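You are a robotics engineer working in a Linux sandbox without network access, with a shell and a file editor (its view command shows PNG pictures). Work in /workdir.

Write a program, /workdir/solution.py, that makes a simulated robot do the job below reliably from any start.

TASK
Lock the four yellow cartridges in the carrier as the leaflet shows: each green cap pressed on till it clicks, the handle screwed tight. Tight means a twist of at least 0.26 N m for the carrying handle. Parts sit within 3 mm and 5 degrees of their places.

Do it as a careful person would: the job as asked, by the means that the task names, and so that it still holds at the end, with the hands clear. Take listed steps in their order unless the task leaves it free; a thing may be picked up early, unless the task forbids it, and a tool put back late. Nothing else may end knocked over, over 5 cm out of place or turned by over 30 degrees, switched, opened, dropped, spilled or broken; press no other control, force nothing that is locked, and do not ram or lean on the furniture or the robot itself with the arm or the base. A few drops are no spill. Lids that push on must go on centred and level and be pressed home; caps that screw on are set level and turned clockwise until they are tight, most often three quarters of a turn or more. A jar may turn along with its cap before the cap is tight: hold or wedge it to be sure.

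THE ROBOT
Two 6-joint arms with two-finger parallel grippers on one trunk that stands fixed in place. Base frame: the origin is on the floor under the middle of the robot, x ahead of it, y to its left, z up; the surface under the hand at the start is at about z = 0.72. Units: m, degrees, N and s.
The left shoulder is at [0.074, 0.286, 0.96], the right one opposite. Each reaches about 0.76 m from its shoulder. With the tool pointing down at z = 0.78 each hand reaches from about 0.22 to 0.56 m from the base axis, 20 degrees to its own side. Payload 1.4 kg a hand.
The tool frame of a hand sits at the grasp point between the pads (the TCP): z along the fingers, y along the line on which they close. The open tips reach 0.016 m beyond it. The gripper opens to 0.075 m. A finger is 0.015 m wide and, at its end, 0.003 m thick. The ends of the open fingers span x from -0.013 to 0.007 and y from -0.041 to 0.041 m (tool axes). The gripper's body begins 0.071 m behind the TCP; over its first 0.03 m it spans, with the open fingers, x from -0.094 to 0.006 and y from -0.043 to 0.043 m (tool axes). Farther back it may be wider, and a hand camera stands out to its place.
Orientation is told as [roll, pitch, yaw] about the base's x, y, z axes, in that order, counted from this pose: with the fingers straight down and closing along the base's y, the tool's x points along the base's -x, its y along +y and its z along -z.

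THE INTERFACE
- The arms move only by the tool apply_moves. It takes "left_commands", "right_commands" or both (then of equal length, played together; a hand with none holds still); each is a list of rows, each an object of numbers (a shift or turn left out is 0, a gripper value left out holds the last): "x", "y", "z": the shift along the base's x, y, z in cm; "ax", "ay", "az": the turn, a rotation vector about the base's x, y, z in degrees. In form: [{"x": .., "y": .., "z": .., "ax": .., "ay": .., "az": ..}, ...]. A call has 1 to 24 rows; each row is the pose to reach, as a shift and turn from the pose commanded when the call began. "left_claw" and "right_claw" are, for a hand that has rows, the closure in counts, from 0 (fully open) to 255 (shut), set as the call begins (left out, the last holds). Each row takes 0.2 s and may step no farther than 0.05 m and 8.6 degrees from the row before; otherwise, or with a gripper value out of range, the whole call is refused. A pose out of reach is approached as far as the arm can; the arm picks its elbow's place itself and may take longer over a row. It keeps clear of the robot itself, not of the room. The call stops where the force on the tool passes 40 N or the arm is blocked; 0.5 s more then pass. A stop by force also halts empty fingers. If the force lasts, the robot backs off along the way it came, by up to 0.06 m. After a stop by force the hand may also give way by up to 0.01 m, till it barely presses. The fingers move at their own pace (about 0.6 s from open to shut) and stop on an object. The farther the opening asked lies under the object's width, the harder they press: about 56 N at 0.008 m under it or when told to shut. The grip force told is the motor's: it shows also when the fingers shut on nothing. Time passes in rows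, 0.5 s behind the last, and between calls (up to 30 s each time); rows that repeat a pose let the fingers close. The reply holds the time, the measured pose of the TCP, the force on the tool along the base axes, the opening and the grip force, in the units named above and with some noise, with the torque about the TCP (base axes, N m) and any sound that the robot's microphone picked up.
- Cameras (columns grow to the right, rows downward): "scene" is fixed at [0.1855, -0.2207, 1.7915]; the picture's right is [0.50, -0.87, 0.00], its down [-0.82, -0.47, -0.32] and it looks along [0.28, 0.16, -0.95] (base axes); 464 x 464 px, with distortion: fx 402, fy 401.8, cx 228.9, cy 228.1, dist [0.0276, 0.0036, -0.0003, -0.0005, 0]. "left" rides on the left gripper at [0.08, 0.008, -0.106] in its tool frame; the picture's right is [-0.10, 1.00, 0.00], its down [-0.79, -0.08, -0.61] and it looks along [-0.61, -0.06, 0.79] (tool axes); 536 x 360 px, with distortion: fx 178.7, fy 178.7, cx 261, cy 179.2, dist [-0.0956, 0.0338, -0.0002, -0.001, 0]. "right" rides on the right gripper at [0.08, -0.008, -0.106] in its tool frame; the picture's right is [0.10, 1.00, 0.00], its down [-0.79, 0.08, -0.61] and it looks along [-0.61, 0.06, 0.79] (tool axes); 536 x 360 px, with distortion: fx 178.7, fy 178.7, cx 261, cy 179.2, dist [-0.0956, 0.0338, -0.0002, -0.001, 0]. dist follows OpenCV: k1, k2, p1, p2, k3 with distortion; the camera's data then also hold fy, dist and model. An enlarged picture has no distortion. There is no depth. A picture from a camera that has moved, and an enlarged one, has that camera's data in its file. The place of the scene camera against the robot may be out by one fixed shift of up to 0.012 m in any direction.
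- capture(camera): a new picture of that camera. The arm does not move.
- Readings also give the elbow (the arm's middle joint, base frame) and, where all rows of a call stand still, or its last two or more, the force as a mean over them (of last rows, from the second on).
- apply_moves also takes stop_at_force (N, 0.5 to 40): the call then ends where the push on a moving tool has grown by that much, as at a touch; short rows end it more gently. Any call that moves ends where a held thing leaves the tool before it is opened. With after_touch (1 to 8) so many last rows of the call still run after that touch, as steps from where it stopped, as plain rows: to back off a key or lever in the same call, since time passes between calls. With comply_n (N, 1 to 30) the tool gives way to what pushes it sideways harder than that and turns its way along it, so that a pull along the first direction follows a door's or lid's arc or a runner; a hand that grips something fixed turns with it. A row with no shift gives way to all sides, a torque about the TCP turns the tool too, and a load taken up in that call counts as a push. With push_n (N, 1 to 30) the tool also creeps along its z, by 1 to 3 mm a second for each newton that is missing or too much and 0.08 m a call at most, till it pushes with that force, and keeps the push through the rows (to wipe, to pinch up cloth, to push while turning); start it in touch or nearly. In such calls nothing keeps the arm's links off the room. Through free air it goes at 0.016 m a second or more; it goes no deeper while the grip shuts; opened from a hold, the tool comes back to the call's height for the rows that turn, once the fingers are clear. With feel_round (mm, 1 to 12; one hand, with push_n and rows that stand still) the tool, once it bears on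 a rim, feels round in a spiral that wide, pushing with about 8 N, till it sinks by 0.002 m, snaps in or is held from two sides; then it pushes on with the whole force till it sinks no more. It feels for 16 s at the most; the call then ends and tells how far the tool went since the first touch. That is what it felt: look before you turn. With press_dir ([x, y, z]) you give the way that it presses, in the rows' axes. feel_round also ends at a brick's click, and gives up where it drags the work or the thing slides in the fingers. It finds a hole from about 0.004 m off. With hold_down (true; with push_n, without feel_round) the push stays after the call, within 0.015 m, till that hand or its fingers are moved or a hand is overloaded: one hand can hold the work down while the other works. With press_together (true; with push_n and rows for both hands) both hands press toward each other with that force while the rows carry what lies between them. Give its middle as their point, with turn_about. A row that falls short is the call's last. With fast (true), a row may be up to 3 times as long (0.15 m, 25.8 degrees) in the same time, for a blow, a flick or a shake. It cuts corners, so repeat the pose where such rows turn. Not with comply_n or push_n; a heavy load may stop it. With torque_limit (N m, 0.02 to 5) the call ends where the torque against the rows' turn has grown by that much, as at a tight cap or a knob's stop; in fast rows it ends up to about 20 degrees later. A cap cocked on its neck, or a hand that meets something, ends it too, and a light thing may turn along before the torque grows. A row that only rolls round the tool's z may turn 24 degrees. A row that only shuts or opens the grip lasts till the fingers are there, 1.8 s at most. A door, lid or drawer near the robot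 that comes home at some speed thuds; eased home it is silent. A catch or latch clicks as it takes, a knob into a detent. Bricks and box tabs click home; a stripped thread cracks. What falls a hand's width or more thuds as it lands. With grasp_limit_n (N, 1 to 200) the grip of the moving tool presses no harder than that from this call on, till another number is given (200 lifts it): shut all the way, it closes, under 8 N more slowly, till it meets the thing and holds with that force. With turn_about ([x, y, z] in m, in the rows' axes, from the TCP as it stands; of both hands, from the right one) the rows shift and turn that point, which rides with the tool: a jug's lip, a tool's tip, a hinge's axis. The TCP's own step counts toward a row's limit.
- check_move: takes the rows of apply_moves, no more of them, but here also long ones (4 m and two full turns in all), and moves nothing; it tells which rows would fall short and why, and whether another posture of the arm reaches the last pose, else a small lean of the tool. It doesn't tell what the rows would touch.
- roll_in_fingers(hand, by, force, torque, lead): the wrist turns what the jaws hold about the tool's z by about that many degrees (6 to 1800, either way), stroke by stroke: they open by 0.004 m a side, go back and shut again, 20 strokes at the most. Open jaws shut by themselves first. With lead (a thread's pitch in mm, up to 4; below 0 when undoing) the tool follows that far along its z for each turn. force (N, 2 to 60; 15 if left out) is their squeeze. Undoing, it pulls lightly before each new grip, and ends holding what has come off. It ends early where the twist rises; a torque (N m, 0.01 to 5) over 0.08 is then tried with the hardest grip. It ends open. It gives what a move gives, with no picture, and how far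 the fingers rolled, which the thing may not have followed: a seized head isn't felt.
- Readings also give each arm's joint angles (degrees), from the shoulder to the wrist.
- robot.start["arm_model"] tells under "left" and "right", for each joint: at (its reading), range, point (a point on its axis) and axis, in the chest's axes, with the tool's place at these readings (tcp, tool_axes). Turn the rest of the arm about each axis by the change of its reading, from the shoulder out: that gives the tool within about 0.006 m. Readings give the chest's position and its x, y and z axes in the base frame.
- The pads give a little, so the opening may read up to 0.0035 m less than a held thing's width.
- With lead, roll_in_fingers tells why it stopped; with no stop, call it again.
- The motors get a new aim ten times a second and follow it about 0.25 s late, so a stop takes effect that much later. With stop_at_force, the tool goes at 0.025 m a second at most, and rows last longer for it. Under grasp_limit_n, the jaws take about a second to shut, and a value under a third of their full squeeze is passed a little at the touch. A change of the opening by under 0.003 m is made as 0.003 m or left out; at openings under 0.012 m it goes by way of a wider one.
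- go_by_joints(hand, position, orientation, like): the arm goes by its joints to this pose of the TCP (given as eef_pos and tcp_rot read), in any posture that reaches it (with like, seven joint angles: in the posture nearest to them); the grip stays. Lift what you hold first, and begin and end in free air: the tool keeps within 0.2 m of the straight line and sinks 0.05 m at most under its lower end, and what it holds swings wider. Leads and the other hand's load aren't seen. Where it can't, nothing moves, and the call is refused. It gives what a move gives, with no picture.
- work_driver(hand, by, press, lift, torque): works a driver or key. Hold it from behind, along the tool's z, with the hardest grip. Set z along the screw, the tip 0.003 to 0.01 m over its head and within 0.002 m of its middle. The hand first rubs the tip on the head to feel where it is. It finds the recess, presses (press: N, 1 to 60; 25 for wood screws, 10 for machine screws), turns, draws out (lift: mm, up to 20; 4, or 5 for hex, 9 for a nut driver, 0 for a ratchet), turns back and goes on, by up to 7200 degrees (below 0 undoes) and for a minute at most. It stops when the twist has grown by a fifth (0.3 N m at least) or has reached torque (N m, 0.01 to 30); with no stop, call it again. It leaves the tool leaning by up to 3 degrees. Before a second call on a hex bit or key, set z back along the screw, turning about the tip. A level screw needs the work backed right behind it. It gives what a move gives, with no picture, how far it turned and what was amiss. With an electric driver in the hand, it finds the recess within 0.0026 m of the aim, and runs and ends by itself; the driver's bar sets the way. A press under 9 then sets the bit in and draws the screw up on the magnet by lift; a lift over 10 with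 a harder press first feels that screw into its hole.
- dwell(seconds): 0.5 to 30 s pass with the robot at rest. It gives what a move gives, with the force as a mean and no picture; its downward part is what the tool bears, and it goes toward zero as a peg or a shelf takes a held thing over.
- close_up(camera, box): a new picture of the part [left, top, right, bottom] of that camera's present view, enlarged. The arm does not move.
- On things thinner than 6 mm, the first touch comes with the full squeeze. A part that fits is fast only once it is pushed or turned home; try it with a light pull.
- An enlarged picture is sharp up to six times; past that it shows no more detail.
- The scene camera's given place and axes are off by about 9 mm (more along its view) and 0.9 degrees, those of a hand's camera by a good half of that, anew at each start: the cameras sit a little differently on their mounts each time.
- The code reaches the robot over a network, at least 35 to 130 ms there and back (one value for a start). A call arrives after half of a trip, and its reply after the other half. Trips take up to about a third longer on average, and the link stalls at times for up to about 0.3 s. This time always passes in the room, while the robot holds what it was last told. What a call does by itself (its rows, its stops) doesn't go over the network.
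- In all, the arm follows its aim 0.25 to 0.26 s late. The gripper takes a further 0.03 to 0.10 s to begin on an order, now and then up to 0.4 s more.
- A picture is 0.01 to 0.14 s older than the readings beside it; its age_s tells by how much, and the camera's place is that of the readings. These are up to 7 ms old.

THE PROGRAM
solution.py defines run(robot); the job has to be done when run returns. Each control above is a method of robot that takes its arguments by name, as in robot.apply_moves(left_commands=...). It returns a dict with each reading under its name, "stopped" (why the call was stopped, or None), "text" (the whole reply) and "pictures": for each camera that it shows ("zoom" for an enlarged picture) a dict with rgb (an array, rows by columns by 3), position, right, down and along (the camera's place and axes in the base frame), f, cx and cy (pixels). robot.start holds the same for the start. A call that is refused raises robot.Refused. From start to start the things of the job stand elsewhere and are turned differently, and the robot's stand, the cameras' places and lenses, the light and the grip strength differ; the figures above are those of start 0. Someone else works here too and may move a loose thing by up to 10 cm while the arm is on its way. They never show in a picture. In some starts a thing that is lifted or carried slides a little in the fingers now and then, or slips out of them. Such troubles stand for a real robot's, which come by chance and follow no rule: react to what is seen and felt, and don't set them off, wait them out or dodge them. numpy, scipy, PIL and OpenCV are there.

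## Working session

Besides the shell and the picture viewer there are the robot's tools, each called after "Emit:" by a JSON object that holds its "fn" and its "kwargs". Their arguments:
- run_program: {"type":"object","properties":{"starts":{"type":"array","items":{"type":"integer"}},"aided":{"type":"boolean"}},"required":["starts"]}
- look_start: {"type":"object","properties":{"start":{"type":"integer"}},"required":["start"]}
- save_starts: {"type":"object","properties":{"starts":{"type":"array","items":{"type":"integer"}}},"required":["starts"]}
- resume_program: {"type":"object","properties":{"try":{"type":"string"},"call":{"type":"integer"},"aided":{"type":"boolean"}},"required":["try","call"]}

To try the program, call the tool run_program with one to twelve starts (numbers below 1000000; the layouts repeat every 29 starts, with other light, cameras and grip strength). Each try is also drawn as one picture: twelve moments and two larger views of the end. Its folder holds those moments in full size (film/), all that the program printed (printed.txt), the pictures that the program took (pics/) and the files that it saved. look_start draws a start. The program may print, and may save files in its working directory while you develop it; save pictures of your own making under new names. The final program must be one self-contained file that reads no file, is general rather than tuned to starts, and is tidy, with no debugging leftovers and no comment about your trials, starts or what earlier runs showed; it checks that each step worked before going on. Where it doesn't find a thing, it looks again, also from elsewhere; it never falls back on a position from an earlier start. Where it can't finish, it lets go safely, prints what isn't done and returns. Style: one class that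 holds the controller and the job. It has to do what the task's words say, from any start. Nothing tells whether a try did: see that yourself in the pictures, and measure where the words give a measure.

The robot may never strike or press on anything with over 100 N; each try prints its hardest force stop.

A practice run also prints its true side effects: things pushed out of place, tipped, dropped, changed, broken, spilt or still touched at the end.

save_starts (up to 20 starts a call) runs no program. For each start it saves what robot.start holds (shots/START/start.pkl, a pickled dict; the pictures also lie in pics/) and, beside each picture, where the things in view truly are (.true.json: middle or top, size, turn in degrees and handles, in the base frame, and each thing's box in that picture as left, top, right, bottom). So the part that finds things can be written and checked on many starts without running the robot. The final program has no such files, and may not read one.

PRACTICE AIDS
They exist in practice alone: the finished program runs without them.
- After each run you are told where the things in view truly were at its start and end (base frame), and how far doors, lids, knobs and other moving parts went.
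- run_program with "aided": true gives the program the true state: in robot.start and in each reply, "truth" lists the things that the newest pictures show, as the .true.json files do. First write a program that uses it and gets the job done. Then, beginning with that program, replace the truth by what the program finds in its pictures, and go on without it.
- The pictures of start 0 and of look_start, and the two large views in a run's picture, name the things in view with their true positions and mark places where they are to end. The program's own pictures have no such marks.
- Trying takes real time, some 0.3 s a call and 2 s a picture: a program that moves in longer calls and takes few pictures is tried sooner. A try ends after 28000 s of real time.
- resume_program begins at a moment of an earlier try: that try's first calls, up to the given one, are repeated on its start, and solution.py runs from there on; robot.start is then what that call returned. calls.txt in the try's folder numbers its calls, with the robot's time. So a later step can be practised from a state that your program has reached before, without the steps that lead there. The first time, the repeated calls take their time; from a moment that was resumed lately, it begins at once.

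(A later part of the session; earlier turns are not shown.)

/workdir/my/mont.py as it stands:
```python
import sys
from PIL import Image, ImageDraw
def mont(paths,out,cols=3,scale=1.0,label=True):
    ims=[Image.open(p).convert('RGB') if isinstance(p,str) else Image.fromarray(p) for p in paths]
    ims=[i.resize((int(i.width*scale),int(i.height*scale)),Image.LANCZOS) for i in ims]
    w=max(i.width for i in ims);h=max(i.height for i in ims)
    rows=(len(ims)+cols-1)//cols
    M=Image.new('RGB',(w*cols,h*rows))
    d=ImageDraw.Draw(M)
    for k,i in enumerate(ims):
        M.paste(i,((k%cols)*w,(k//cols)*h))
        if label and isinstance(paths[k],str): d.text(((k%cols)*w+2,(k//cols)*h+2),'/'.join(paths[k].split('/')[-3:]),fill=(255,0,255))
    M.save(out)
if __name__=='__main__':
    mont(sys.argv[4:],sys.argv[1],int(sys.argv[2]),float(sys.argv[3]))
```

```bash
cd /workdir/my; cat src/80_job*; cat dry.py dev.py run_all.py
```

```text
    # ------------------------------------------------------------ finding everything

    def survey(self):
        """Look over the table from above, find the parts and note what stands around them."""
        for arm in self.arms:
            self.balance_white(self.picture(arm))
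            self.send(arm, self.true_joints(arm) + np.outer([0.3, 0.6, 1], [0, -5, -3, -6, 0, 0]) * DEG)
        self.furniture.append(block(600, 50, 0, 2000, at=shift(0.4, -0.52)))
        views = []
        for arm in self.arms:
            for joints in OUTLOOKS:
                views += self.view_from(arm, joints * [arm.side, 1, 1, 1, arm.side, arm.side])
        if not self.find_carrier(views):
            for view in self.further_views(np.array([0.43, 0])):
                views.append(view)
                if self.find_carrier([view]):
                    break
            else:
                raise RuntimeError("the carrier can't be seen")
        self.board = self.carrier.pose @ shift(*BOARD_MIDDLE)
        self.find_all(views)
        self.refit(views)
        self.board = self.carrier.pose @ shift(*BOARD_MIDDLE)
        self.furnish()

    def furnish(self):
        self.furniture = [Record(half=box.half, corner=box.corner, at=self.board @ box.at) for box in SURROUNDINGS]

    def view_from(self, arm, joints):
        """A list with the view from these joint angles; empty if the arm can't get there."""
        return [self.picture(arm)] if self.park(self.other(arm)) and self.travel(arm, joints) else []

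    def further_views(self, centre):
        """Views of a spot on the table from several sides, then of other spots, the nearest first."""
        spots = np.array(list(product((0.28, 0.48, 0.66), (-0.38, -0.13, 0.13, 0.38))))
        ways = pointing(*np.array(list(product(range(-120, 121, 20), range(0, 61, 15)))).T * DEG)
        used = np.zeros((1, 3))
        for spot in [centre] * 3 + list(spots[np.argsort(norm(spots - centre, axis=1))]):
            tools = shift(*spot, BOARD_TOP) @ ways @ shift(-0.02, 0, -np.array([[0.24], [0.3], [0.38]]))
            tools = tools[tools[..., 2, 3] > 0.95]
            merits = []
            for arm in self.arms:
                joints = self.solve(arm, tools)
                fine = (self.room(arm, joints) > 0) & (self.clearance(arm, joints, self.obstacles(), other=PARKED) > 0.02)
                new = np.minimum(cdist(tools[:, :3, 3], used).min(1), 0.15)
                merits.append(np.where(fine, 2 * new - norm(tools[:, :3, 3] - [*spot, BOARD_TOP], axis=1), -np.inf))
            side, best = np.unravel_index(np.argmax(merits), np.shape(merits))
            if np.isfinite(merits[side][best]):
                used = np.vstack([used, tools[best, :3, 3]])
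                yield from self.view_from(self.arms[side], self.solve(self.arms[side], tools[best]))

    def search(self):
        """Look from more and more places until no part is lost."""
        zones = [box.at[:2, 3] for thing in self.lost for box in thing.zone]
        views = []
        for view in self.further_views(zones[0] if zones else self.board[:2, 3]):
            self.review(view)
            views.append(view)
            self.find_all(views[-3:])
            self.note("search", view)
            if not self.lost:
                break
        for thing in self.lost:
            thing.zone = []

    # ------------------------------------------------------------ the steps of the leaflet

    def of_kind(self, kind):
        return [thing for thing in self.things if thing.kind is kind]

    def loose(self, kind):
        return [thing for thing in self.of_kind(kind) if thing.seat is None]

    def free_seats(self, kind):
        return [seat for seat in kind.seats if all(thing.seat is not seat for thing in self.of_kind(kind))]

    def clear_the_way(self):
        """Move small parts away from the carrier that the hands couldn't get at once it is full."""
        for thing in self.loose(CAP) + self.loose(HANDLE):
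            if norm((self.pose(thing) - self.carrier.pose)[:2, 3]) < 0.25:
                things, furniture = self.things, self.furniture
                self.things = [other for other in things if other.kind is CAP or other is thing]
                self.furniture = furniture + [block(81, 81, 0, 30, 35, self.carrier.pose),
                                              block(75, 75, 0, 200, 20, self.carrier.pose)]
                later = self.efforts(thing, self.resting(thing.kind, self.pose(thing)))
                self.things = things
                stops = self.stops(thing) if (later + thing.kind.costs).min() > 3.5 else []
                self.furniture = furniture
                plan = self.plan(thing, stops) if stops else None
                if plan and plan.cost < np.inf:
                    self.take(plan)
                    self.set_aside(plan.arm, plan.goal)

    def set_aside(self, arm, *wanted):
        if not any(self.put_down(arm, stop) for stop in [*wanted, *self.stops(arm.held), arm.origin]):
            raise RuntimeError(f"no place to set the {arm.held.kind.name} down")

    def fetch(self, kind, seats):
        """Bring a loose part over one of the seats, grasping it anew on the way if need be."""
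        for _ in range(4):
            goals = [self.seating(kind, seat) for seat in seats]
            plans = [self.plan(thing, goals) for thing in self.loose(kind)]
            if all(plan.cost > 7 for plan in plans):
                plans += [self.plan(thing, goals, self.stops(thing)) for thing in self.loose(kind)]
            plan = min(plans, key=lambda plan: plan.cost, default=None)
            if plan is None or plan.cost == np.inf:
                raise RuntimeError(f"no {kind.name} can be {'grasped' if plans else 'seen'}")
            self.take(plan)
            if plan.goal.seat is None:
                self.set_aside(plan.arm, plan.goal)
                continue
            self.doubt(self.carrier, (0, 0, 0.5), (1, 1, 0))
            for goal in [plan.goal] + [goal for goal in goals if goal is not plan.goal]:
                spin = self.carry(plan.arm, goal)
                if spin is not None:
                    return plan.arm, goal.seat, spin
            self.set_aside(plan.arm)
        raise RuntimeError(f"the {kind.name} can't be brought to its seat")

    def fit(self, kind, seats):
        """Put one more part of a kind into one of the seats, and see that it sits there."""
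        arm, seat, spin = self.fetch(kind, seats)
        thing, self.clicked, self.screwed = arm.held, False, 0
        self.sink(arm, seat @ spin)
        if kind is CAP:
            self.press(arm, self.carrier.pose @ seat @ spin)
        self.let_go(arm, self.carrier, seat @ spin)
        if not self.sees(thing):
            self.lose(thing)
            raise RuntimeError(f"the {kind.name} didn't stay in its seat")
        if norm((thing.pose - seat)[:3, 3]) > 4 * MM or lean(thing.pose) > 5 * DEG:
            self.believe(thing, None, self.pose(thing), (1, 1, 1), (1, 1, 1))
            raise RuntimeError(f"the {kind.name} doesn't sit right")
        self.believe(thing, self.carrier, seat @ turn(Z, heading(thing.pose)), (0.3, 0.3, 1), (0.7, 0.7, 0.4))
        thing.seat = seat
        self.note("seated", thing)

    def press(self, arm, seat):
        """Press the held cap down harder and harder until it clicks."""
        for force in range(6, 47, 4):
            self.lean_on(arm, force)
            self.glide(arm, self.over(arm, seat, self.height(arm, seat)), 0.006, touching=True)
            self.note("press", arm, seat)
            if self.clicked:
                return
        raise RuntimeError("the cap doesn't click")

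    def round_handle(self, handle, headings, tilt):
        """Poses of the tool at the handle's bar, with the fingers tilted toward these headings."""
        return shift(*(self.pose(handle) @ BAR)[:3, 3]) @ pointing(headings, tilt) @ shift(z=-7 * MM)

    def choose_sweep(self, handle):
        """The arm, tilt and last heading that best allow quarter turns of the handle, and a bit more."""
        headings, sweeps = np.arange(-150, 151, 5) * DEG, []
        for arm, tilt in product(self.arms, np.array([40, 50, 60, 70]) * DEG):
            costs = self.effort(arm, self.round_handle(handle, headings, tilt), handle, EYE, FULL_OPENING)
            sweeps += [(costs[i:i + 24].mean() + 0.1 * tilt, arm, tilt, headings[i + 5]) for i in range(len(costs) - 23)]
        cost, *sweep = min(sweeps, key=lambda sweep: sweep[0])
        if cost == np.inf:
            raise RuntimeError("no arm can turn the handle")
        return sweep

    def swing(self, arm, handle, tilt, end, pace, **options):
        """Swing the hand round the stud to a heading. Gives the reason if it is stopped."""
        start = bearing(self.tool(arm))
        headings = np.linspace(start, end, int(abs(end - start) / pace) + 2)[1:]
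        return self.send(arm, self.solve(arm, self.round_handle(handle, headings, tilt)), **options)

    def tighten(self, arm, handle, tilt):
        """The last twist, made while pressing down so that the carrier doesn't turn along. True if it is tight."""
        axis = (inv(self.tool(arm)) @ self.pose(handle))[:3, 3]
        self.bear(arm, -1, axis)
        give = norm((self.command(arm, arm.joints) - arm.reading)[:3, 3])
        self.bear(arm, -min(10, 0.065 / give), axis)  # with more give the robot would stop as if blocked
        tight = False
        if not self.swing(arm, handle, tilt, bearing(self.tool(arm)), DEG, touching=True, step=0.008):
            stopped = self.swing(arm, handle, tilt, bearing(self.tool(arm)) - 22 * DEG, DEG,
                                 touching=True, torque_limit=TIGHT_TORQUE)
            tight = "torque" in (stopped or "") or self.reply[arm.name + "_wrist_torque"][2] > TIGHT_TORQUE
            self.note("tighten", arm, handle, stopped)
        self.bear(arm, 0)
        self.swing(arm, handle, tilt, bearing(self.tool(arm)), DEG, touching=True, step=0.02)
        return tight

    def screw_tight(self, handle):
        """Screw the handle down by quarter turns, holding its bar by the ends and by the sides in turn."""
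        arm, tilt, end = self.choose_sweep(handle)
        jams = 0
        for stroke in range(30):
            start = end + 5 * DEG + (heading(self.pose(handle)) - end - 5 * DEG) % (90 * DEG)
            if stroke == 0:
                self.approach(arm, handle, inv(self.pose(handle)) @ self.round_handle(handle, start, tilt), FULL_OPENING)
            else:
                self.swing(arm, handle, tilt, start, 7.5 * DEG)
                self.doubt(self.carrier, (0, 0, 1), (1, 1, 0))
                self.look(arm)
                goal = self.round_handle(handle, start, tilt)
                self.settle(arm, goal, goal[:3, 2], MM)
            self.fingers(arm, 0)
            start, gripped = bearing(self.tool(arm)), 14 * MM < arm.opening < 62 * MM
            stopped = gripped and self.swing(arm, handle, tilt, end, 5 * DEG, touching=True, torque_limit=SNUG_TORQUE)
            if stopped and self.screwed > 0.7 * THREAD_LENGTH:
                self.tight = self.tighten(arm, handle, tilt)
            self.note("stroke", arm, handle, stopped)
            now = bearing(self.tool(arm))
            self.screwed = min(THREAD_LENGTH, self.screwed + THREAD_PITCH * (start - now) / (360 * DEG))
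            bar = now + round((heading(self.pose(handle)) - start) / (90 * DEG)) * 90 * DEG - heading(self.carrier.pose)
            self.believe(handle, self.carrier, handle.seat @ shift(z=-self.screwed) @ turn(Z, bar), (0.2, 0.2, 3), (0.2, 0.2, 1))
            jams += bool(stopped)
            if self.tight or jams > 3 or not gripped:
                break
            self.fingers(arm, FULL_OPENING)
        self.draw_back(arm, handle, FULL_OPENING)
        self.look(arm, handle)
        if not gripped:
            self.lose(handle)
        if not self.tight:
            raise RuntimeError("the handle doesn't get tight")

    # ------------------------------------------------------------ the whole job

    def work(self):
        """Do whatever the leaflet still asks for, in its order."""
        if self.board is None:
            self.survey()
        for kind in LEAFLET:
            while self.free_seats(kind):
                if self.lost:
                    self.search()
                seats = self.free_seats(kind)
                if kind is CARTRIDGE:
                    self.clear_the_way()
                    seats = [seat for seat in seats if seat[0, 3] == seats[0][0, 3]]  # the far pockets first
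                self.fit(kind, seats)
        self.screw_tight(*self.of_kind(HANDLE))

    def recover(self):
        """After a setback, get the hands free and look again."""
        for arm in self.arms:
            if arm.held:
                self.hold_up(arm)
                self.glide(arm, shift(z=arm.held.kind.hover) @ self.tool(arm), 0.008, touching=True)
                self.inspect(arm)
                self.set_aside(arm)
            elif self.board is not None and np.abs(arm.joints - PARKED).max() > 4 * DEG:
                self.bear(arm, 0)
                self.look(arm)

    def undone(self):
        missing = [f"{len(self.free_seats(kind))} x {kind.name} not fitted" for kind in LEAFLET if self.free_seats(kind)]
        return missing + ([] if self.tight else ["handle not tight"])

    def attempt(self, *steps):
        try:
            for step in steps:
                step()
        except (RuntimeError, self.robot.Refused) as setback:
            print("Setback:", setback)
            self.note("setback")
            return False
        return True

    def finish(self):
        for arm in self.arms:
            self.park(arm)

    def run(self):
        if not (self.attempt(self.work) or any(self.attempt(self.recover, self.work) for _ in range(MOST_SETBACKS))):
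            self.attempt(self.recover)
        self.attempt(self.finish)
        print("Not done: " + ", ".join(self.undone()) if self.undone() else "Done: all parts fitted, handle tight.")


def run(robot):
    CarrierJob(robot).run()
"""kinematic dry run of the planning logic"""
from dev import *
import dev,json,glob
dev.log=lambda *a:None
def layout(n):
    T={}
    for f in glob.glob(f'/workdir/shots/{n}/pics/*.true.json'):
        for o in json.load(open(f))['things']: T[(o['name'],tuple(o['centre']))]=o
    out=[]
    for o in T.values():
        k=NAMES.get(o['name'])
        if k is None: continue
        tilt,yaw=o['tilt'],o['yaw']
        if k is CARTRIDGE and tilt>45 and np.sin(yaw*DEG)<0: yaw+=180
        out.append((k,frame(o['centre'])@turn(Z,(yaw if k not in(CARRIER,YOKE) else 0)*DEG)@turn(X,tilt*DEG)@shift(z=-CEN[k.name]*MM)))
    return out
class Dry(CarrierJob):
    def __init__(s,things,seed=0):
        st={'chest position':[0,0,0.96]}
        for n in SIDES: st.update({n+'_tcp_rot':[0,0,0],n+'_eef_pos':[0.3,0.2*SIDES[n],0.97],n+'_width':0.075})
        super().__init__(Record(start=st,Refused=KeyError));s.rng=np.random.default_rng(seed);s.out=[];s.routes=[];s.mingap=1
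        for a in s.arms: a.joints=PARKED.copy()
        for k,p in things:
            t=next(t for t in s.lost if t.kind is k);s.lost.remove(t);s.things.append(t);t.pose=p
        s.board=s.carrier.pose@shift(*BOARD_MIDDLE);s.furnish()
    def send(s,arm,joints,**k):
        q=joints[-1];arm.joints=q-arm.errors[OFFSETS]-arm.errors[SOFTNESS]*weight_torques(q,LINK_MASSES+[arm.load])
    def fingers(s,arm,o): arm.opening=o or s.w-0.001
    def look(s,arm,*things):
        for t in things:
            t.match=1
            if t.seat is None and t.on is not s.carrier: t.pose=t.pose@twist(s.rng.normal(0,[.003]*3+[.0004]*3))
    def descend(s,arm,seat,within): s.glide(arm,s.over(arm,seat));return True
    def press(s,*a): pass
    def search(s): pass
    def route(s,arm,goal,spread):
        t0=time.time();r=super().route(arm,goal,spread);s.routes.append((spread,r is not None,time.time()-t0))
        if r is None and s.keep: pickle.dump((s.key,len(s.routes)),open('/tmp/fail.pkl','wb'))
        if r is None and spread>=4: s.out.append('NOROUTE')
        return r
    keep=False
    def screw_tight(s,h):
        arm,tilt,end=s.choose_sweep(h);s.approach(arm,h,inv(s.pose(h))@s.round_handle(h,end+s.rng.uniform(5,95)*DEG,tilt),FULL_OPENING)
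        s.draw_back(arm,h,FULL_OPENING);s.tight=True;s.out.append(f'{arm.name[0]}{tilt/DEG:.0f}')
    def note(s,w,*a):
        if w=='plan':
            p=a[0];s.w=p.width;s.out.append(f"{p.thing.kind.name[:3]}:{p.arm.name[0]}{p.cost:.1f}/{180-lean(p.grasp)/DEG:.0f}"+('' if p.goal.seat is not None else f">{lean(p.goal.pose)/DEG:.0f}"))
        if w=='setback': s.out.append(f'[{sys.exc_info()[1]}]')
def flip(things):
    return [(k,frame(apply(p,k.middle)[0])@turn(Z,np.pi)@frame(-apply(p,k.middle)[0])@p if k is HANDLE else p) for k,p in things]
if __name__=='__main__':
    job.print=lambda *a:None;job.MOST_SETBACKS=2
    for n in sys.argv[1:]:
        t0=time.time();L=layout(int(n.rstrip('f')));J=Dry(flip(L) if 'f' in n else L);J.run();R=np.array(J.routes)
        print(n,*J.out,J.undone() or 'ok',f'{time.time()-t0:.0f}s routes fail',[int((R[R[:,0]==k,1]==0).sum()) for k in (1,2,4)],f'{R[:,2].sum():.0f}s',flush=True)
from job import *
import job,pickle,time,os,sys
from mont import mont
np.set_printoptions(precision=1,suppress=True,linewidth=200)
NAMES={'carrier base':CARRIER,'yellow gas cartridge':CARTRIDGE,'yoke plate':YOKE,'green stem cap':CAP,'carrying handle':HANDLE}
KINDS={k.name:k for k in NAMES.values()}
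CEN={'carrier':108,'cartridge':95.5,'yoke plate':13,'cap':9,'handle':24.5}
SKIP=('left_','right_','chest','text','pictures','time','truth','head pan')
def log(*a):
    with open('log.txt','a') as f: print(*a,file=f)
class Spy:
    quiet=False
    def __init__(s,r): s.r=r;s.start=r.start;s.Refused=r.Refused;s.calls=0;s.log=[];s.truth=r.start.get('truth')
    def __getattr__(s,n):
        f=getattr(s.r,n)
        def g(**k):
            s.calls+=1;o=f(**k);s.log.append((n,k,{a:b for a,b in o.items() if a not in('pictures','text')}))
            if o.get('truth'): s.truth=o['truth']
            x={a:b for a,b in o.items() if not a.startswith(SKIP) and b is not None and a!='taken' and 'joints allow' not in a and 'an f, cx' not in a}
            x={a:b for a,b in x.items() if not a.startswith(('stopped in','stops so'))}
            if s.quiet: x.pop('stopped',0)
            if x and n!='check_move': log(f'   !! #{s.calls}',x)
            return o
        return g
def overlay(J,v,scale=1,things=None):
    im=cv2.resize(np.clip(v.image,0,255).astype(np.uint8),None,fx=scale,fy=scale,interpolation=cv2.INTER_CUBIC)
    for s in J.sightings(v,J.things if things is None else things):
        for u in s.edges.pixels: cv2.circle(im,tuple(np.round((u*scale+(scale-1)/2)*16).astype(int)),12,(255,0,255),-1,cv2.LINE_AA,4)
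    return im
class Dev(CarrierJob):
    pics=True;loud=True;keep=None
    def __init__(s,robot): super().__init__(Spy(robot))
    def err(s,t):
        """estimate minus truth, relative to the carrier, mm"""
        T=s.robot.truth or [];c=apply(s.pose(t),np.array([0,0,CEN[t.kind.name]/1000]))[0]
        b=[o for o in T if o['name']=='carrier base']
        if b and not hasattr(s,'b0'): s.b0=np.array(b[0]['centre'])
        if b: s.b0=np.array(b[0]['centre'])
        o=[o for o in T if NAMES.get(o['name']) is t.kind]
        if not o or not hasattr(s,'b0'): return '?'
        c=c-apply(s.pose(s.carrier),np.array([0,0,.108]))[0]+s.b0
        o=min(o,key=lambda o:norm(c-o['centre']))
        return f"err{(c-o['centre'])*1000} true{(o['centre']-s.b0)*1000+[0,0,108-CEN[t.kind.name]]} tilt {lean(s.pose(t))/DEG:.1f}/{o['tilt']} yaw {o['yaw']}"
    def state(s,arm,tag='',goal=None):
        r=s.reply;n=arm.name;e='' if goal is None else f"miss{(s.tool(arm)-goal)[:3,3]*1000}"
        print(f"  #{s.robot.calls} t{r['time']:.0f} {tag} {e} F{np.array(r.get(n+'_mean force',r[n+'_ft_force']))} T{np.round(r[n+'_wrist_torque'],2).tolist()} w{arm.opening*1000:.1f} g{r[n+'_grasp_force']}")
    def true_of(s,t):
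        c=apply(s.pose(t),np.array([0,0,CEN[t.kind.name]/1000]))[0]
        o=[o for o in s.robot.truth or [] if NAMES.get(o['name']) is t.kind]
        return min(o,key=lambda o:norm(c-o['centre'])) if o else None
    def note(s,w,*a):
        n=f"#{s.robot.calls} t{s.reply['time']:.0f}" if hasattr(s,'reply') else ''
        if w=='look':
            arm,things,views=a
            if s.pics:
                for i,v in enumerate(views): cv2.imwrite(f'o{s.robot.calls-len(views)+i+1:04d}.jpg',overlay(s,v)[...,::-1])
            log(f'  {n} look',*[f"{t.kind.name} m{-1 if t.match is None else t.match:.2f} {s.err(t)}"+(f" hand{t.pose[:3,3]*1000}" if t is arm.held else '') for t in things],*[f'BAD {t.kind.name} {t.match:.2f}/{t.shown:.0f}' for t in s.things if t.match is not None and t.match<0.45 and t not in things and t.on is None])
        elif w in('sink','sunk','press'):
            d=inv(frame(a[1][:3,3]))@s.pose(a[0].held);r=s.reply;m=a[0].name
            log(f"   {n} {w} at{d[:3,3]*1000} lean{d[:2,2]/DEG} F{np.array(r[m+'_ft_force'])}")
        elif w=='at grasp': log(f"  {n} at grasp miss{(s.tool(a[0])-a[2])[:3,3]*1000}")
        elif w=='plan':
            p=a[0];log(f"{n} PLAN {p.thing.kind.name} at{s.middle(p.thing)*1000} {p.arm.name} cost {p.cost:.1f} w{p.width*1000:.0f} tilt {180-lean(p.grasp)/DEG:.0f} -> {'seat' if p.goal.seat is not None else 'stop'}{p.goal.pose[:3,3]*1000} lean {lean(p.goal.pose)/DEG:.0f}")
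        elif w=='seated': log(f"{n} SEATED {a[0].kind.name} {s.err(a[0])}");s.save(f'at{s.robot.calls:04d}')
        elif w in('stroke','tighten'):
            r=s.reply;m=a[0].name;log(f"  {n} {w} w{a[0].opening*1000:.1f} T{r[m+'_wrist_torque'][2]} F{r[m+'_ft_force']} {(a[2] or '')[:60]} {s.err(a[1])} car {[o['yaw'] for o in s.robot.truth or [] if 'base' in o['name']]}")
        elif w=='gone': log(f"{n} GONE {a[0].kind.name} {a[0].match:.2f}/{a[0].shown:.0f} {s.err(a[0])}")
        elif w=='search':
            log(f"{n} SEARCH lost {[t.kind.name for t in s.lost]}");cv2.imwrite(f'o{s.robot.calls:04d}.jpg',overlay(s,a[0])[...,::-1])
        elif w=='setback': log(f"{n} SETBACK",sys.exc_info()[1])
    def survey(s):
        super().survey();log('SURVEY',[t.kind.name for t in s.lost]);s.save(f'at{s.robot.calls:04d}')
    def save(s,name):
        s.at=s.robot.calls;d={k:v for k,v in s.__dict__.items() if k not in('robot','reply')}
        d['arms']=s.arms
        class P(pickle.Pickler):
            def persistent_id(_,o): return next((n for n,k in KINDS.items() if k is o),None) or next(((n,i) for n,k in KINDS.items() for i,x in enumerate(getattr(k,'seats',())) if x is o),None)
        P(open(name+'.pkl','wb')).dump(d);pickle.dump(s.robot.log,open('log.pkl','wb'));log('saved',name,'cpu',round(time.process_time()))
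    def restore_from(s,path):
        class U(pickle.Unpickler):
            def persistent_load(_,n): return KINDS[n] if isinstance(n,str) else KINDS[n[0]].seats[n[1]]
        s.__dict__.update(U(open(path,'rb')).load());s.robot.calls=s.at;return s
def offline(path):
    J=Dev.__new__(Dev);J.robot=Record(truth=None,calls=0);return J.restore_from(path)
import sys; sys.path.insert(0,'/workdir/my')
from dev import *
def run(robot):
    J=Dev(robot)
    try: J.run()
    finally: J.save('end')
```

```bash
cd /workdir/my; cat src/40_core* src/50_find*
```

```text
# ---------------------------------------------------------------- the job

class CarrierJob:
    """The controller of both arms and the job that it does."""

    def __init__(self, robot):
        self.robot = robot
        self.arms = []
        for i, (name, side) in enumerate(SIDES.items()):
            shoulder = shift(*robot.start["chest position"]) @ shift(0.06, 0.3 * side)
            self.arms.append(Record(name=name, side=side, slots=slice(30 * i, 30 * i + 30), shoulder=shoulder,
                                    errors=ERROR_MEAN.copy(), load=(6, UP, 0), aim=None, held=None, width=0,
                                    match=0, origin=None, white=np.ones(3), view=None))
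        self.covariance = np.diag(np.tile(ERROR_SPREAD, 2) ** 2)
        self.things, self.lost = [], []
        for kind in [CARRIER] + [CARTRIDGE] * 4 + [YOKE] + [CAP] * 4 + [HANDLE]:
            count = len(self.covariance)
            self.covariance = np.pad(self.covariance, (0, 6))
            self.lost.append(Record(slots=slice(count, count + 6), kind=kind, pose=EYE, on=None,
                                    seat=None, match=None, shown=0, zone=[]))
        self.carrier, self.board = self.lost[0], None
        self.clicked, self.screwed, self.tight = False, 0, False
        self.body = [block(300, 440, 0, 860, at=shift(-0.135)), drum(50, 860, 1800, shift(-0.1)),
                     *(drum(50, -100, 20, arm.shoulder) for arm in self.arms)]
        self.furniture = [block(400, 700, 0, 950, at=shift(0.6))]
        self.read(robot.start)
        for arm in self.arms:
            arm.aim = arm.reading

    # ------------------------------------------------------------ where arms and things truly are

    def read(self, reply):
        """Take the readings of a reply."""
        self.reply = reply
        self.clicked |= any(sound in (reply.get("heard") or "") for sound in ("snap", "click"))
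        for arm in self.arms:
            axes = Rotation.from_euler("xyz", reply[arm.name + "_tcp_rot"], degrees=True).as_matrix()
            arm.reading = frame(reply[arm.name + "_eef_pos"], axes) @ pointing(0, 0)
            joints = joints_for(inv(arm.shoulder) @ arm.reading)
            if arm.aim is not None:
                self.fade_wander(arm, np.abs(joints - arm.joints) @ JOINT_LEVERS)
            arm.joints, arm.opening = joints, reply[arm.name + "_width"]

    def fade_wander(self, arm, travel):
        kept, slots = np.exp(-travel / 0.2), np.arange(arm.slots.start, arm.slots.stop)[WANDER]
        arm.errors[WANDER] *= kept
        self.covariance[slots] *= kept
        self.covariance[:, slots] *= kept
        self.covariance[slots, slots] += (1 - kept ** 2) * ERROR_SPREAD[WANDER] ** 2

    def true_joints(self, arm):
        sag = arm.errors[SOFTNESS] * weight_torques(arm.joints, LINK_MASSES + [arm.load])
        return arm.joints + arm.errors[OFFSETS] + sag

    def true_links(self, arm, joints):
        links = arm.shoulder @ twist(arm.errors[SHOULDER]) @ link_poses(joints)
        links[..., 6, :, :] = links[..., 6, :, :] @ twist(arm.errors[WANDER])
        return links

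    def tool(self, arm):
        return self.true_links(arm, self.true_joints(arm))[6]

    def solve(self, arm, tool):
        """True joint angles for true poses of the tool."""
        return joints_for(inv(arm.shoulder @ twist(arm.errors[SHOULDER])) @ tool @ inv(twist(arm.errors[WANDER])))

    def tool_with_slopes(self, arm, joints, load, mount=None):
        """True pose of the tool, or of the camera on its mount, and how it changes with the unknowns."""
        errors = arm.errors + np.vstack([np.zeros(30), 1e-6 * np.eye(30)])
        joints = joints + errors[:, OFFSETS] + errors[:, SOFTNESS] * weight_torques(joints, LINK_MASSES + [load])
        poses = arm.shoulder @ twist(errors[:, SHOULDER]) @ link_poses(joints)[:, 6] @ twist(errors[:, WANDER])
        if mount is not None:
            poses = poses @ mount @ twist(errors[:, MOUNT])
        slopes = np.zeros((6, len(self.covariance)))
        slopes[:, arm.slots] = untwist(inv(poses[0]) @ poses[1:]).T / 1e-6
        return poses[0], slopes

    def pose_with_slopes(self, thing):
        """True pose of a thing, which may ride on an arm or on the carrier, and its slopes."""
        if thing.on is None:
            under, slopes = EYE, np.zeros((6, len(self.covariance)))
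        elif thing.on in self.arms:
            under, slopes = self.tool_with_slopes(thing.on, thing.on.joints, thing.on.load)
        else:
            under, slopes = self.pose_with_slopes(thing.on)
        slopes = adjoint(inv(thing.pose)) @ slopes
        slopes[:, thing.slots] += np.eye(6)
        return under @ thing.pose, slopes

    def pose(self, thing):
        if thing.on in self.arms:
            return self.tool(thing.on) @ thing.pose
        return thing.pose if thing.on is None else self.pose(thing.on) @ thing.pose

    def middle(self, thing):
        return apply(self.pose(thing), thing.kind.middle)[0]

    def believe(self, thing, on, pose, turns, shifts, pivot=None):
        """Start afresh with a thing's pose on its support, with spreads (degrees, mm) along the support's axes."""
        thing.on, thing.pose = on, pose
        self.covariance[thing.slots] = self.covariance[:, thing.slots] = 0
        self.doubt(thing, turns, shifts, pivot)

    def doubt(self, thing, turns, shifts, pivot=None):
        pivot = apply(thing.pose, thing.kind.middle)[0] if pivot is None else pivot
        spread = adjoint(inv(thing.pose) @ frame(pivot)) * np.r_[np.multiply(turns, DEG), np.multiply(shifts, MM)]
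        self.covariance[thing.slots, thing.slots] += spread @ spread.T

    def correct(self, step):
        for arm in self.arms:
            arm.errors = arm.errors + step[arm.slots]
        for thing in self.things:
            thing.pose = thing.pose @ twist(step[thing.slots])

    # ------------------------------------------------------------ looking

    def balls(self, arm, joints=None, opening=None):
        """Middles and radii of the balls that cover an arm."""
        links = self.true_links(arm, self.true_joints(arm) if joints is None else joints)
        lumps = arm_lumps(arm.side, arm.opening if opening is None else opening)
        middles = np.concatenate([apply(links[..., link, :, :], balls[:, :3]) for link, balls in lumps], -2)
        return middles, np.concatenate([balls[:, 3] for _, balls in lumps])

    def other(self, arm):
        return self.arms[arm is self.arms[0]]

    def camera(self, view):
        return self.tool_with_slopes(view.arm, view.joints, view.load, view.mount)

    def picture(self, arm, box=None):
        """A new view of a hand camera, whole or enlarged."""
        if box is None:
            shot = self.robot.capture(camera=arm.name)["pictures"][arm.name]
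        else:
            shot = self.robot.close_up(camera=arm.name, box=[int(edge) for edge in box])["pictures"]["zoom"]
        axes = Rotation.from_matrix(np.c_[shot["right"], shot["down"], shot["along"]]).as_matrix()
        image = cv2.GaussianBlur(np.asarray(shot["rgb"] / arm.white, np.float32), (0, 0), 0.8)
        other = self.other(arm)
        links = self.true_links(other, self.true_joints(other))
        view = Record(arm=arm, joints=arm.joints, load=arm.load, image=image, like=likeness(image),
                      mount=inv(arm.reading) @ frame(shot["position"], axes),
                      focal=np.array([shot["f"], shot.get("fy") or shot["f"]]),
                      centre=np.array([shot["cx"], shot["cy"]]),
                      distortion=np.zeros(5) if shot.get("dist") is None else shot["dist"],
                      hand=[wrap(balls) for _, balls in arm_lumps(arm.side, arm.opening)[-4:]],
                      beside=[wrap(balls, links[link]) for link, balls in arm_lumps(other.side, other.opening)])
        arm.view = view if box is None else arm.view
        return view

    def balance_white(self, view):
        """Take the camera's colour cast from the grey fingers."""
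        mask = np.zeros(view.image.shape[:2], np.uint8)
        for corners, _ in self.robot_in(view, EYE)[2:4]:
            cv2.fillConvexPoly(mask, cv2.convexHull(project(view, corners).astype(np.int32)), 1)
        grey = view.image[cv2.erode(mask, np.ones((25, 25))) > 0] + 0.1
        view.arm.white = view.arm.white * np.median(grey / grey.mean(1, keepdims=True), 0)

    def robot_in(self, view, camera):
        """The hulls of the robot that may hide things in a view, in the camera's frame."""
        mount = view.mount @ twist(view.arm.errors[MOUNT])
        return [(apply(inv(eye), corners), planes @ eye)
                for eye, hulls in ((mount, view.hand), (camera, view.beside)) for corners, planes in hulls]

    def sightings(self, view, things):
        """For each of the things in a view: its pose seen from the camera, the slopes of that, its edges."""
        camera, camera_slopes = self.camera(view)
        scene = [(inv(camera) @ self.pose(thing), thing.kind) for thing in self.things]
        hulls, found = self.robot_in(view, camera), []
        for thing in things:
            pose, slopes = self.pose_with_slopes(thing)
            pose = inv(camera) @ pose
            edges = visible_edges(view, pose, thing.kind, scene, hulls)
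            if len(edges.points) >= 8:
                found.append(Record(thing=thing, pose=pose, edges=edges, edge_slopes=edge_slopes(view, pose, edges),
                                    slopes=slopes - adjoint(inv(pose)) @ camera_slopes))
        return found

    def measure(self, view, sighting, stage):
        """Seek the edges of a sighting, from stage to stage in a narrower band."""
        edges, outward = sighting.edges, sighting.edge_slopes[:, :6] @ sighting.slopes
        spread = np.sqrt(((outward @ self.covariance) * outward).sum(1).mean())
        sighting.finest = 2.5 + 0.6 * MM * np.median(norm(sighting.edge_slopes[:, 3:6], axis=1))
        sighting.reach = max(sighting.finest, min(3 * spread + 1, 45) * 0.55 ** stage)
        if stage == 0 and sighting.reach > 8:
            sighting.offsets = edges.normals @ slide_edges(view, edges, sighting.thing.kind.colour, sighting.reach)
            sighting.strength = np.full(len(edges.points), 0.5)
        else:
            sighting.offsets, sighting.strength = seek_edges(view, edges, sighting.reach)
        sighting.misses = sighting.offsets

    def absorb(self, view, things):
        """Iterated Kalman update from a view. Leaves in each thing the share of its outline that matched."""
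        count = len(self.covariance)
        moved, last = np.zeros(count), False
        for thing in things:
            thing.match = None
        for stage in range(9):
            sightings = self.sightings(view, things)
            for seen in sightings:
                self.measure(view, seen, stage)
                if last:
                    hits = (seen.strength > 0.25) & (np.abs(seen.offsets) < 0.55 * seen.finest)
                    outer = ~seen.edges.inner * np.where(seen.edges.paint == STEEL, 0.3, 1)
                    seen.thing.match = hits @ outer / outer.sum() if outer.sum() > 6 else None
                    seen.thing.shown = outer.sum()
            if last:
                sightings = [seen for seen in sightings if (seen.thing.match or 0) > 0.45]
            for softness in (1, 0.6, 0.45):
                information, pull = np.zeros((count, count)), np.zeros(count)
                for seen in sightings:
                    weights = seen.strength / (1 + (seen.misses / (softness * seen.reach)) ** 2) ** 2
                    weights = weights * np.where(seen.edges.paint == STEEL, 0.3, 1) * (3 / seen.reach) ** 2
                    square, line = edge_information(seen.pose, seen.edge_slopes, seen.offsets, weights)
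                    information += seen.slopes.T @ square @ seen.slopes
                    pull += seen.slopes.T @ line
                gain = np.linalg.solve(np.eye(count) + self.covariance @ information, self.covariance)
                step = gain @ (pull + information @ moved) - moved
                for seen in sightings:
                    seen.misses = seen.offsets - seen.edge_slopes[:, :6] @ seen.slopes @ step
            self.correct(step)
            moved += step
            if last:
                break
            last = stage == 7 or all(seen.reach <= seen.finest for seen in sightings)
        self.covariance = (gain + gain.T) / 2

    # ------------------------------------------------------------ finding things

    def inside_board(self, places):
        """How far places (x, y) lie within the rim of the board."""
        if self.board is None:
            return np.ones(np.shape(places)[:-1])
        return (BOARD_HALF - np.abs((places - self.board[:2, 3]) @ self.board[:2, :2])).min(-1)

    def floor(self, places):
        return np.where(self.inside_board(places) > 0, BOARD_TOP, TABLE_TOP)

    def uncovered(self, view, things):
        """Mask of the pixels in which neither the robot nor one of these things shows."""
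        camera = self.camera(view)[0]
        mask = np.ones(view.image.shape[:2], np.uint8)
        shapes = [corners for corners, _ in self.robot_in(view, camera)]
        shapes += [apply(inv(camera) @ self.pose(thing), block_skin(box)) for thing in things for box in thing.kind.blocks]
        for corners in shapes:
            corners = corners[corners[:, 2] > 0.25 * norm(corners, axis=1)]
            if len(corners) > 2:
                cv2.fillConvexPoly(mask, cv2.convexHull(project(view, corners).astype(np.int32)), 0)
        return cv2.erode(mask, np.ones((3, 3))).astype(np.float32)

    def overhead(self, views, masks, colour, height):
        """Map of the table: how well the views agree on a colour at a height over it."""
        points = np.dstack([TABLE_CELLS, self.floor(TABLE_CELLS) + height])
        total, weight = 0, 0.4
        for view, mask in zip(views, masks):
            camera = self.camera(view)[0]
            pixels = project(view, apply(inv(camera), points))
            seen = sample(mask, pixels, cv2.BORDER_CONSTANT) * ramp(norm(points - camera[:3, 3], axis=2), 0.95, 0.55)
            total, weight = total + seen * sample(np.ascontiguousarray(view.like[..., colour]), pixels), weight + seen
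        return (total / weight).astype(np.float32)

    def guesses(self, kind, rest, views):
        """Places where a part may rest in this way, likeliest first: each a score and the poses that fit there."""
        masks = [self.uncovered(view, self.things) for view in views]
        if kind is CARTRIDGE:  # its steel top may hide all of its yellow
            masks = [mask * (1 - 0.8 * view.like[..., STEEL]) for mask, view in zip(masks, views)]
        height = apply(rest, kind.middle)[0, 2]
        levels = {0: 1} if height < 0.06 else {-0.13: -0.3, -0.07: 0.4, 0: 0.4, 0.06: 0.4, 0.13: -0.3}
        evidence = sum(weight * self.overhead(views, masks, kind.colour, height + h) for h, weight in levels.items())
        angles, filters = zip(*footprints(kind, rest))
        scores = np.array([cv2.filter2D(evidence, -1, kernel, borderType=cv2.BORDER_CONSTANT) for kernel in filters])
        poses = turn(Z, np.array(angles)) @ rest
        for _ in range(6):
            best = np.unravel_index(scores.argmax(), scores.shape)
            if scores[best] < 0.2:
                break
            near = norm(TABLE_CELLS - TABLE_CELLS[best[1:]], axis=2) < np.ptp(kind.skin, axis=0).min() / 2 + 0.01
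            places, rivals, chosen = TABLE_CELLS[near], scores[:, near], []
            for i in np.argsort(-rivals.max(1)):
                if rivals[i].max() > 0.8 * scores[best] and all(pose[:3, 2] @ poses[i][:3, 2] < 0.5 for pose in chosen):
                    place = places[rivals[i].argmax()]
                    chosen.append(shift(*place, self.floor(place)) @ poses[i])
            yield scores[best], chosen[:3]
            scores[:, near] = 0

    def rest(self, thing, pose, spread):
        """Believe that a thing rests at about this pose. At the board's rim its height and tilt are open."""
        at_rim = abs(self.inside_board(apply(pose, thing.kind.middle)[0, :2])) < 0.025
        tilt = 0.15 if lean(pose) % np.pi < DEG else 15 if at_rim else 2 if thing.kind is HANDLE else 0.5
        height = 10 if at_rim or thing.kind is YOKE else 0.4
        self.believe(thing, None, pose, (tilt, tilt, 6), (spread, spread, height))

    def snapshot(self):
        return (self.covariance.copy(), [arm.errors.copy() for arm in self.arms],
                [(thing, thing.on, thing.pose) for thing in self.things])

    def restore(self, snapshot):
        self.covariance = snapshot[0].copy()
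        for arm, errors in zip(self.arms, snapshot[1]):
            arm.errors = errors.copy()
        for thing, on, pose in snapshot[2]:
            thing.on, thing.pose = on, pose

    def by_showing(self, thing, views):
        """The views that show a thing, those that show most of it first."""
        shown = [sum(len(seen.edges.points) for seen in self.sightings(view, [thing])) for view in views]
        return [views[i] for i in np.argsort(shown)[::-1] if shown[i]]

    def fill(self, thing, view):
        """Area in pixels by which the paints agree rather than disagree with the thing's pose."""
        camera = self.camera(view)[0]
        pose = inv(camera) @ self.pose(thing)
        skin = apply(pose, thing.kind.skin)
        skin = skin[:, :2] / np.maximum(skin[:, 2:], 0.03)
        low, high = skin.min(0) - 0.01, skin.max(0) + 0.01
        rays = np.c_[np.array(list(product(*np.linspace(low, high, 70).T))), np.ones(4900)]
        depth, paint = cast([(pose, thing.kind)], rays)
        others = [(inv(camera) @ self.pose(other), other.kind) for other in self.things if other is not thing]
        pixels = project(view, rays)[None]
        like = np.choose(paint, [sample(np.ascontiguousarray(view.like[..., i]), pixels)[0] for i in range(6)])
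        seen = sample(self.uncovered(view, []), pixels, cv2.BORDER_CONSTANT)[0] * (depth < cast(others, rays)[0])
        return (like - 0.4) @ seen * np.prod((high - low) * view.focal) / 4900

    def choose_pose(self, thing, poses, views, spread):
        """Fit a resting thing from each of some rival poses and keep the best fit; its mean match."""
        before, trials = self.snapshot(), []
        for pose in poses:
            self.rest(thing, pose, spread)
            matches = []
            for view in self.by_showing(thing, views)[:4]:
                self.absorb(view, [thing])
                matches += [thing.match] if thing.match is not None else []
            fill = sum(self.fill(thing, view) for view in views) if len(poses) > 1 else 0
            trials.append(Record(match=sum(matches) / (len(matches) + 0.1), fill=fill, after=self.snapshot()))
            self.restore(before)
        self.note("rivals", thing, poses, trials)
        least = max(0.45, 0.75 * max(trial.match for trial in trials))
        best = max(trials, key=lambda trial: (trial.match > least, trial.fill))
        if best.match > least:
            self.restore(best.after)
        return best.match > least

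    def find(self, thing, views, spread=8):
        """Search the views for a lost thing, among what isn't one of the known things."""
        for rest in thing.kind.rests:
            guesses = list(self.guesses(thing.kind, rest, views))
            self.things.append(thing)
            if any(self.choose_pose(thing, poses, views, spread) for _, poses in guesses):
                self.lost.remove(thing)
                return True
            self.things.remove(thing)
        return False

    def find_all(self, views):
        failed = set()
        for thing in list(self.lost):
            if thing.kind.name not in failed and not self.find(thing, views):
                failed.add(thing.kind.name)

    def find_carrier(self, views):
        """Find the carrier in the single view that shows it best, as the arms are not yet known well."""
        best = [max([score for score, _ in self.guesses(CARRIER, EYE, [view])], default=0) for view in views]
        for i in np.argsort(best)[::-1]:
            if self.find(self.carrier, [views[i]], 25):
                for view in self.by_showing(self.carrier, views[:i] + views[i + 1:]):
                    self.absorb(view, [self.carrier])
                return True
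        return False

    def lose(self, thing):
        """Give up a thing's pose, and keep clear of where it may be now."""
        if thing in self.lost:
            return
        height = np.ptp(thing.kind.skin[:, 2]) / MM
        thing.zone = [drum(100 + np.abs(thing.kind.skin[:, :2]).max() / MM, 0, height,
                           shift(*self.middle(thing)[:2], BOARD_TOP))]
        thing.on = thing.seat = thing.match = None
        self.things.remove(thing)
        self.lost.append(thing)

    def refit(self, views):
        """Go through the views once more with all known things, giving less weight to the first fits."""
        self.covariance[:60, :60] += np.diag(np.tile(0.2 * ERROR_SPREAD, 2) ** 2)
        for thing in self.things:
            self.doubt(thing, (0, 0, 1), (3, 3, 0))
        for view in views:
            self.fade_wander(view.arm, 1)
            self.absorb(view, self.things)

    def note(self, *what):
        pass
```

```bash
cd /workdir/my; cat sm.sh sub.py build.py
```

```text
#!/bin/bash
# summary of runs: sm.sh 025 [pattern]
for d in /workdir/runs/$1*; do echo "== $d"; grep -E "${2:-SEATED|SETBACK|GONE|SEARCH|SURVEY|!!|tighten|PLAN}" $d/log.txt | cut -c1-${3:-150}; tail -3 $d/printed.txt | cut -c1-200; done
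def sub(p,a,b):
    p='/workdir/my/src/'+p if p[0].isdigit() else p
    s=open(p).read();assert s.count(a)==1,(p,a,s.count(a));open(p,'w').write(s.replace(a,b))
def cut(p,a,b,new):
    p='/workdir/my/src/'+p if p[0].isdigit() else p
    s=open(p).read();assert s.count(a)==1,(p,a,s.count(a));i=s.index(a);j=s.index(b,i+1) if b else len(s);open(p,'w').write(s[:i]+new+s[j:])
import glob,sys
parts=sorted(glob.glob('/workdir/my/src/[0-9]*.py'))
src=''.join(open(p).read() for p in parts)
open('/workdir/my/job.py','w').write(src)
if 'final' in sys.argv: open('/workdir/solution.py','w').write(src)
print(len(src.splitlines()),'lines')
```

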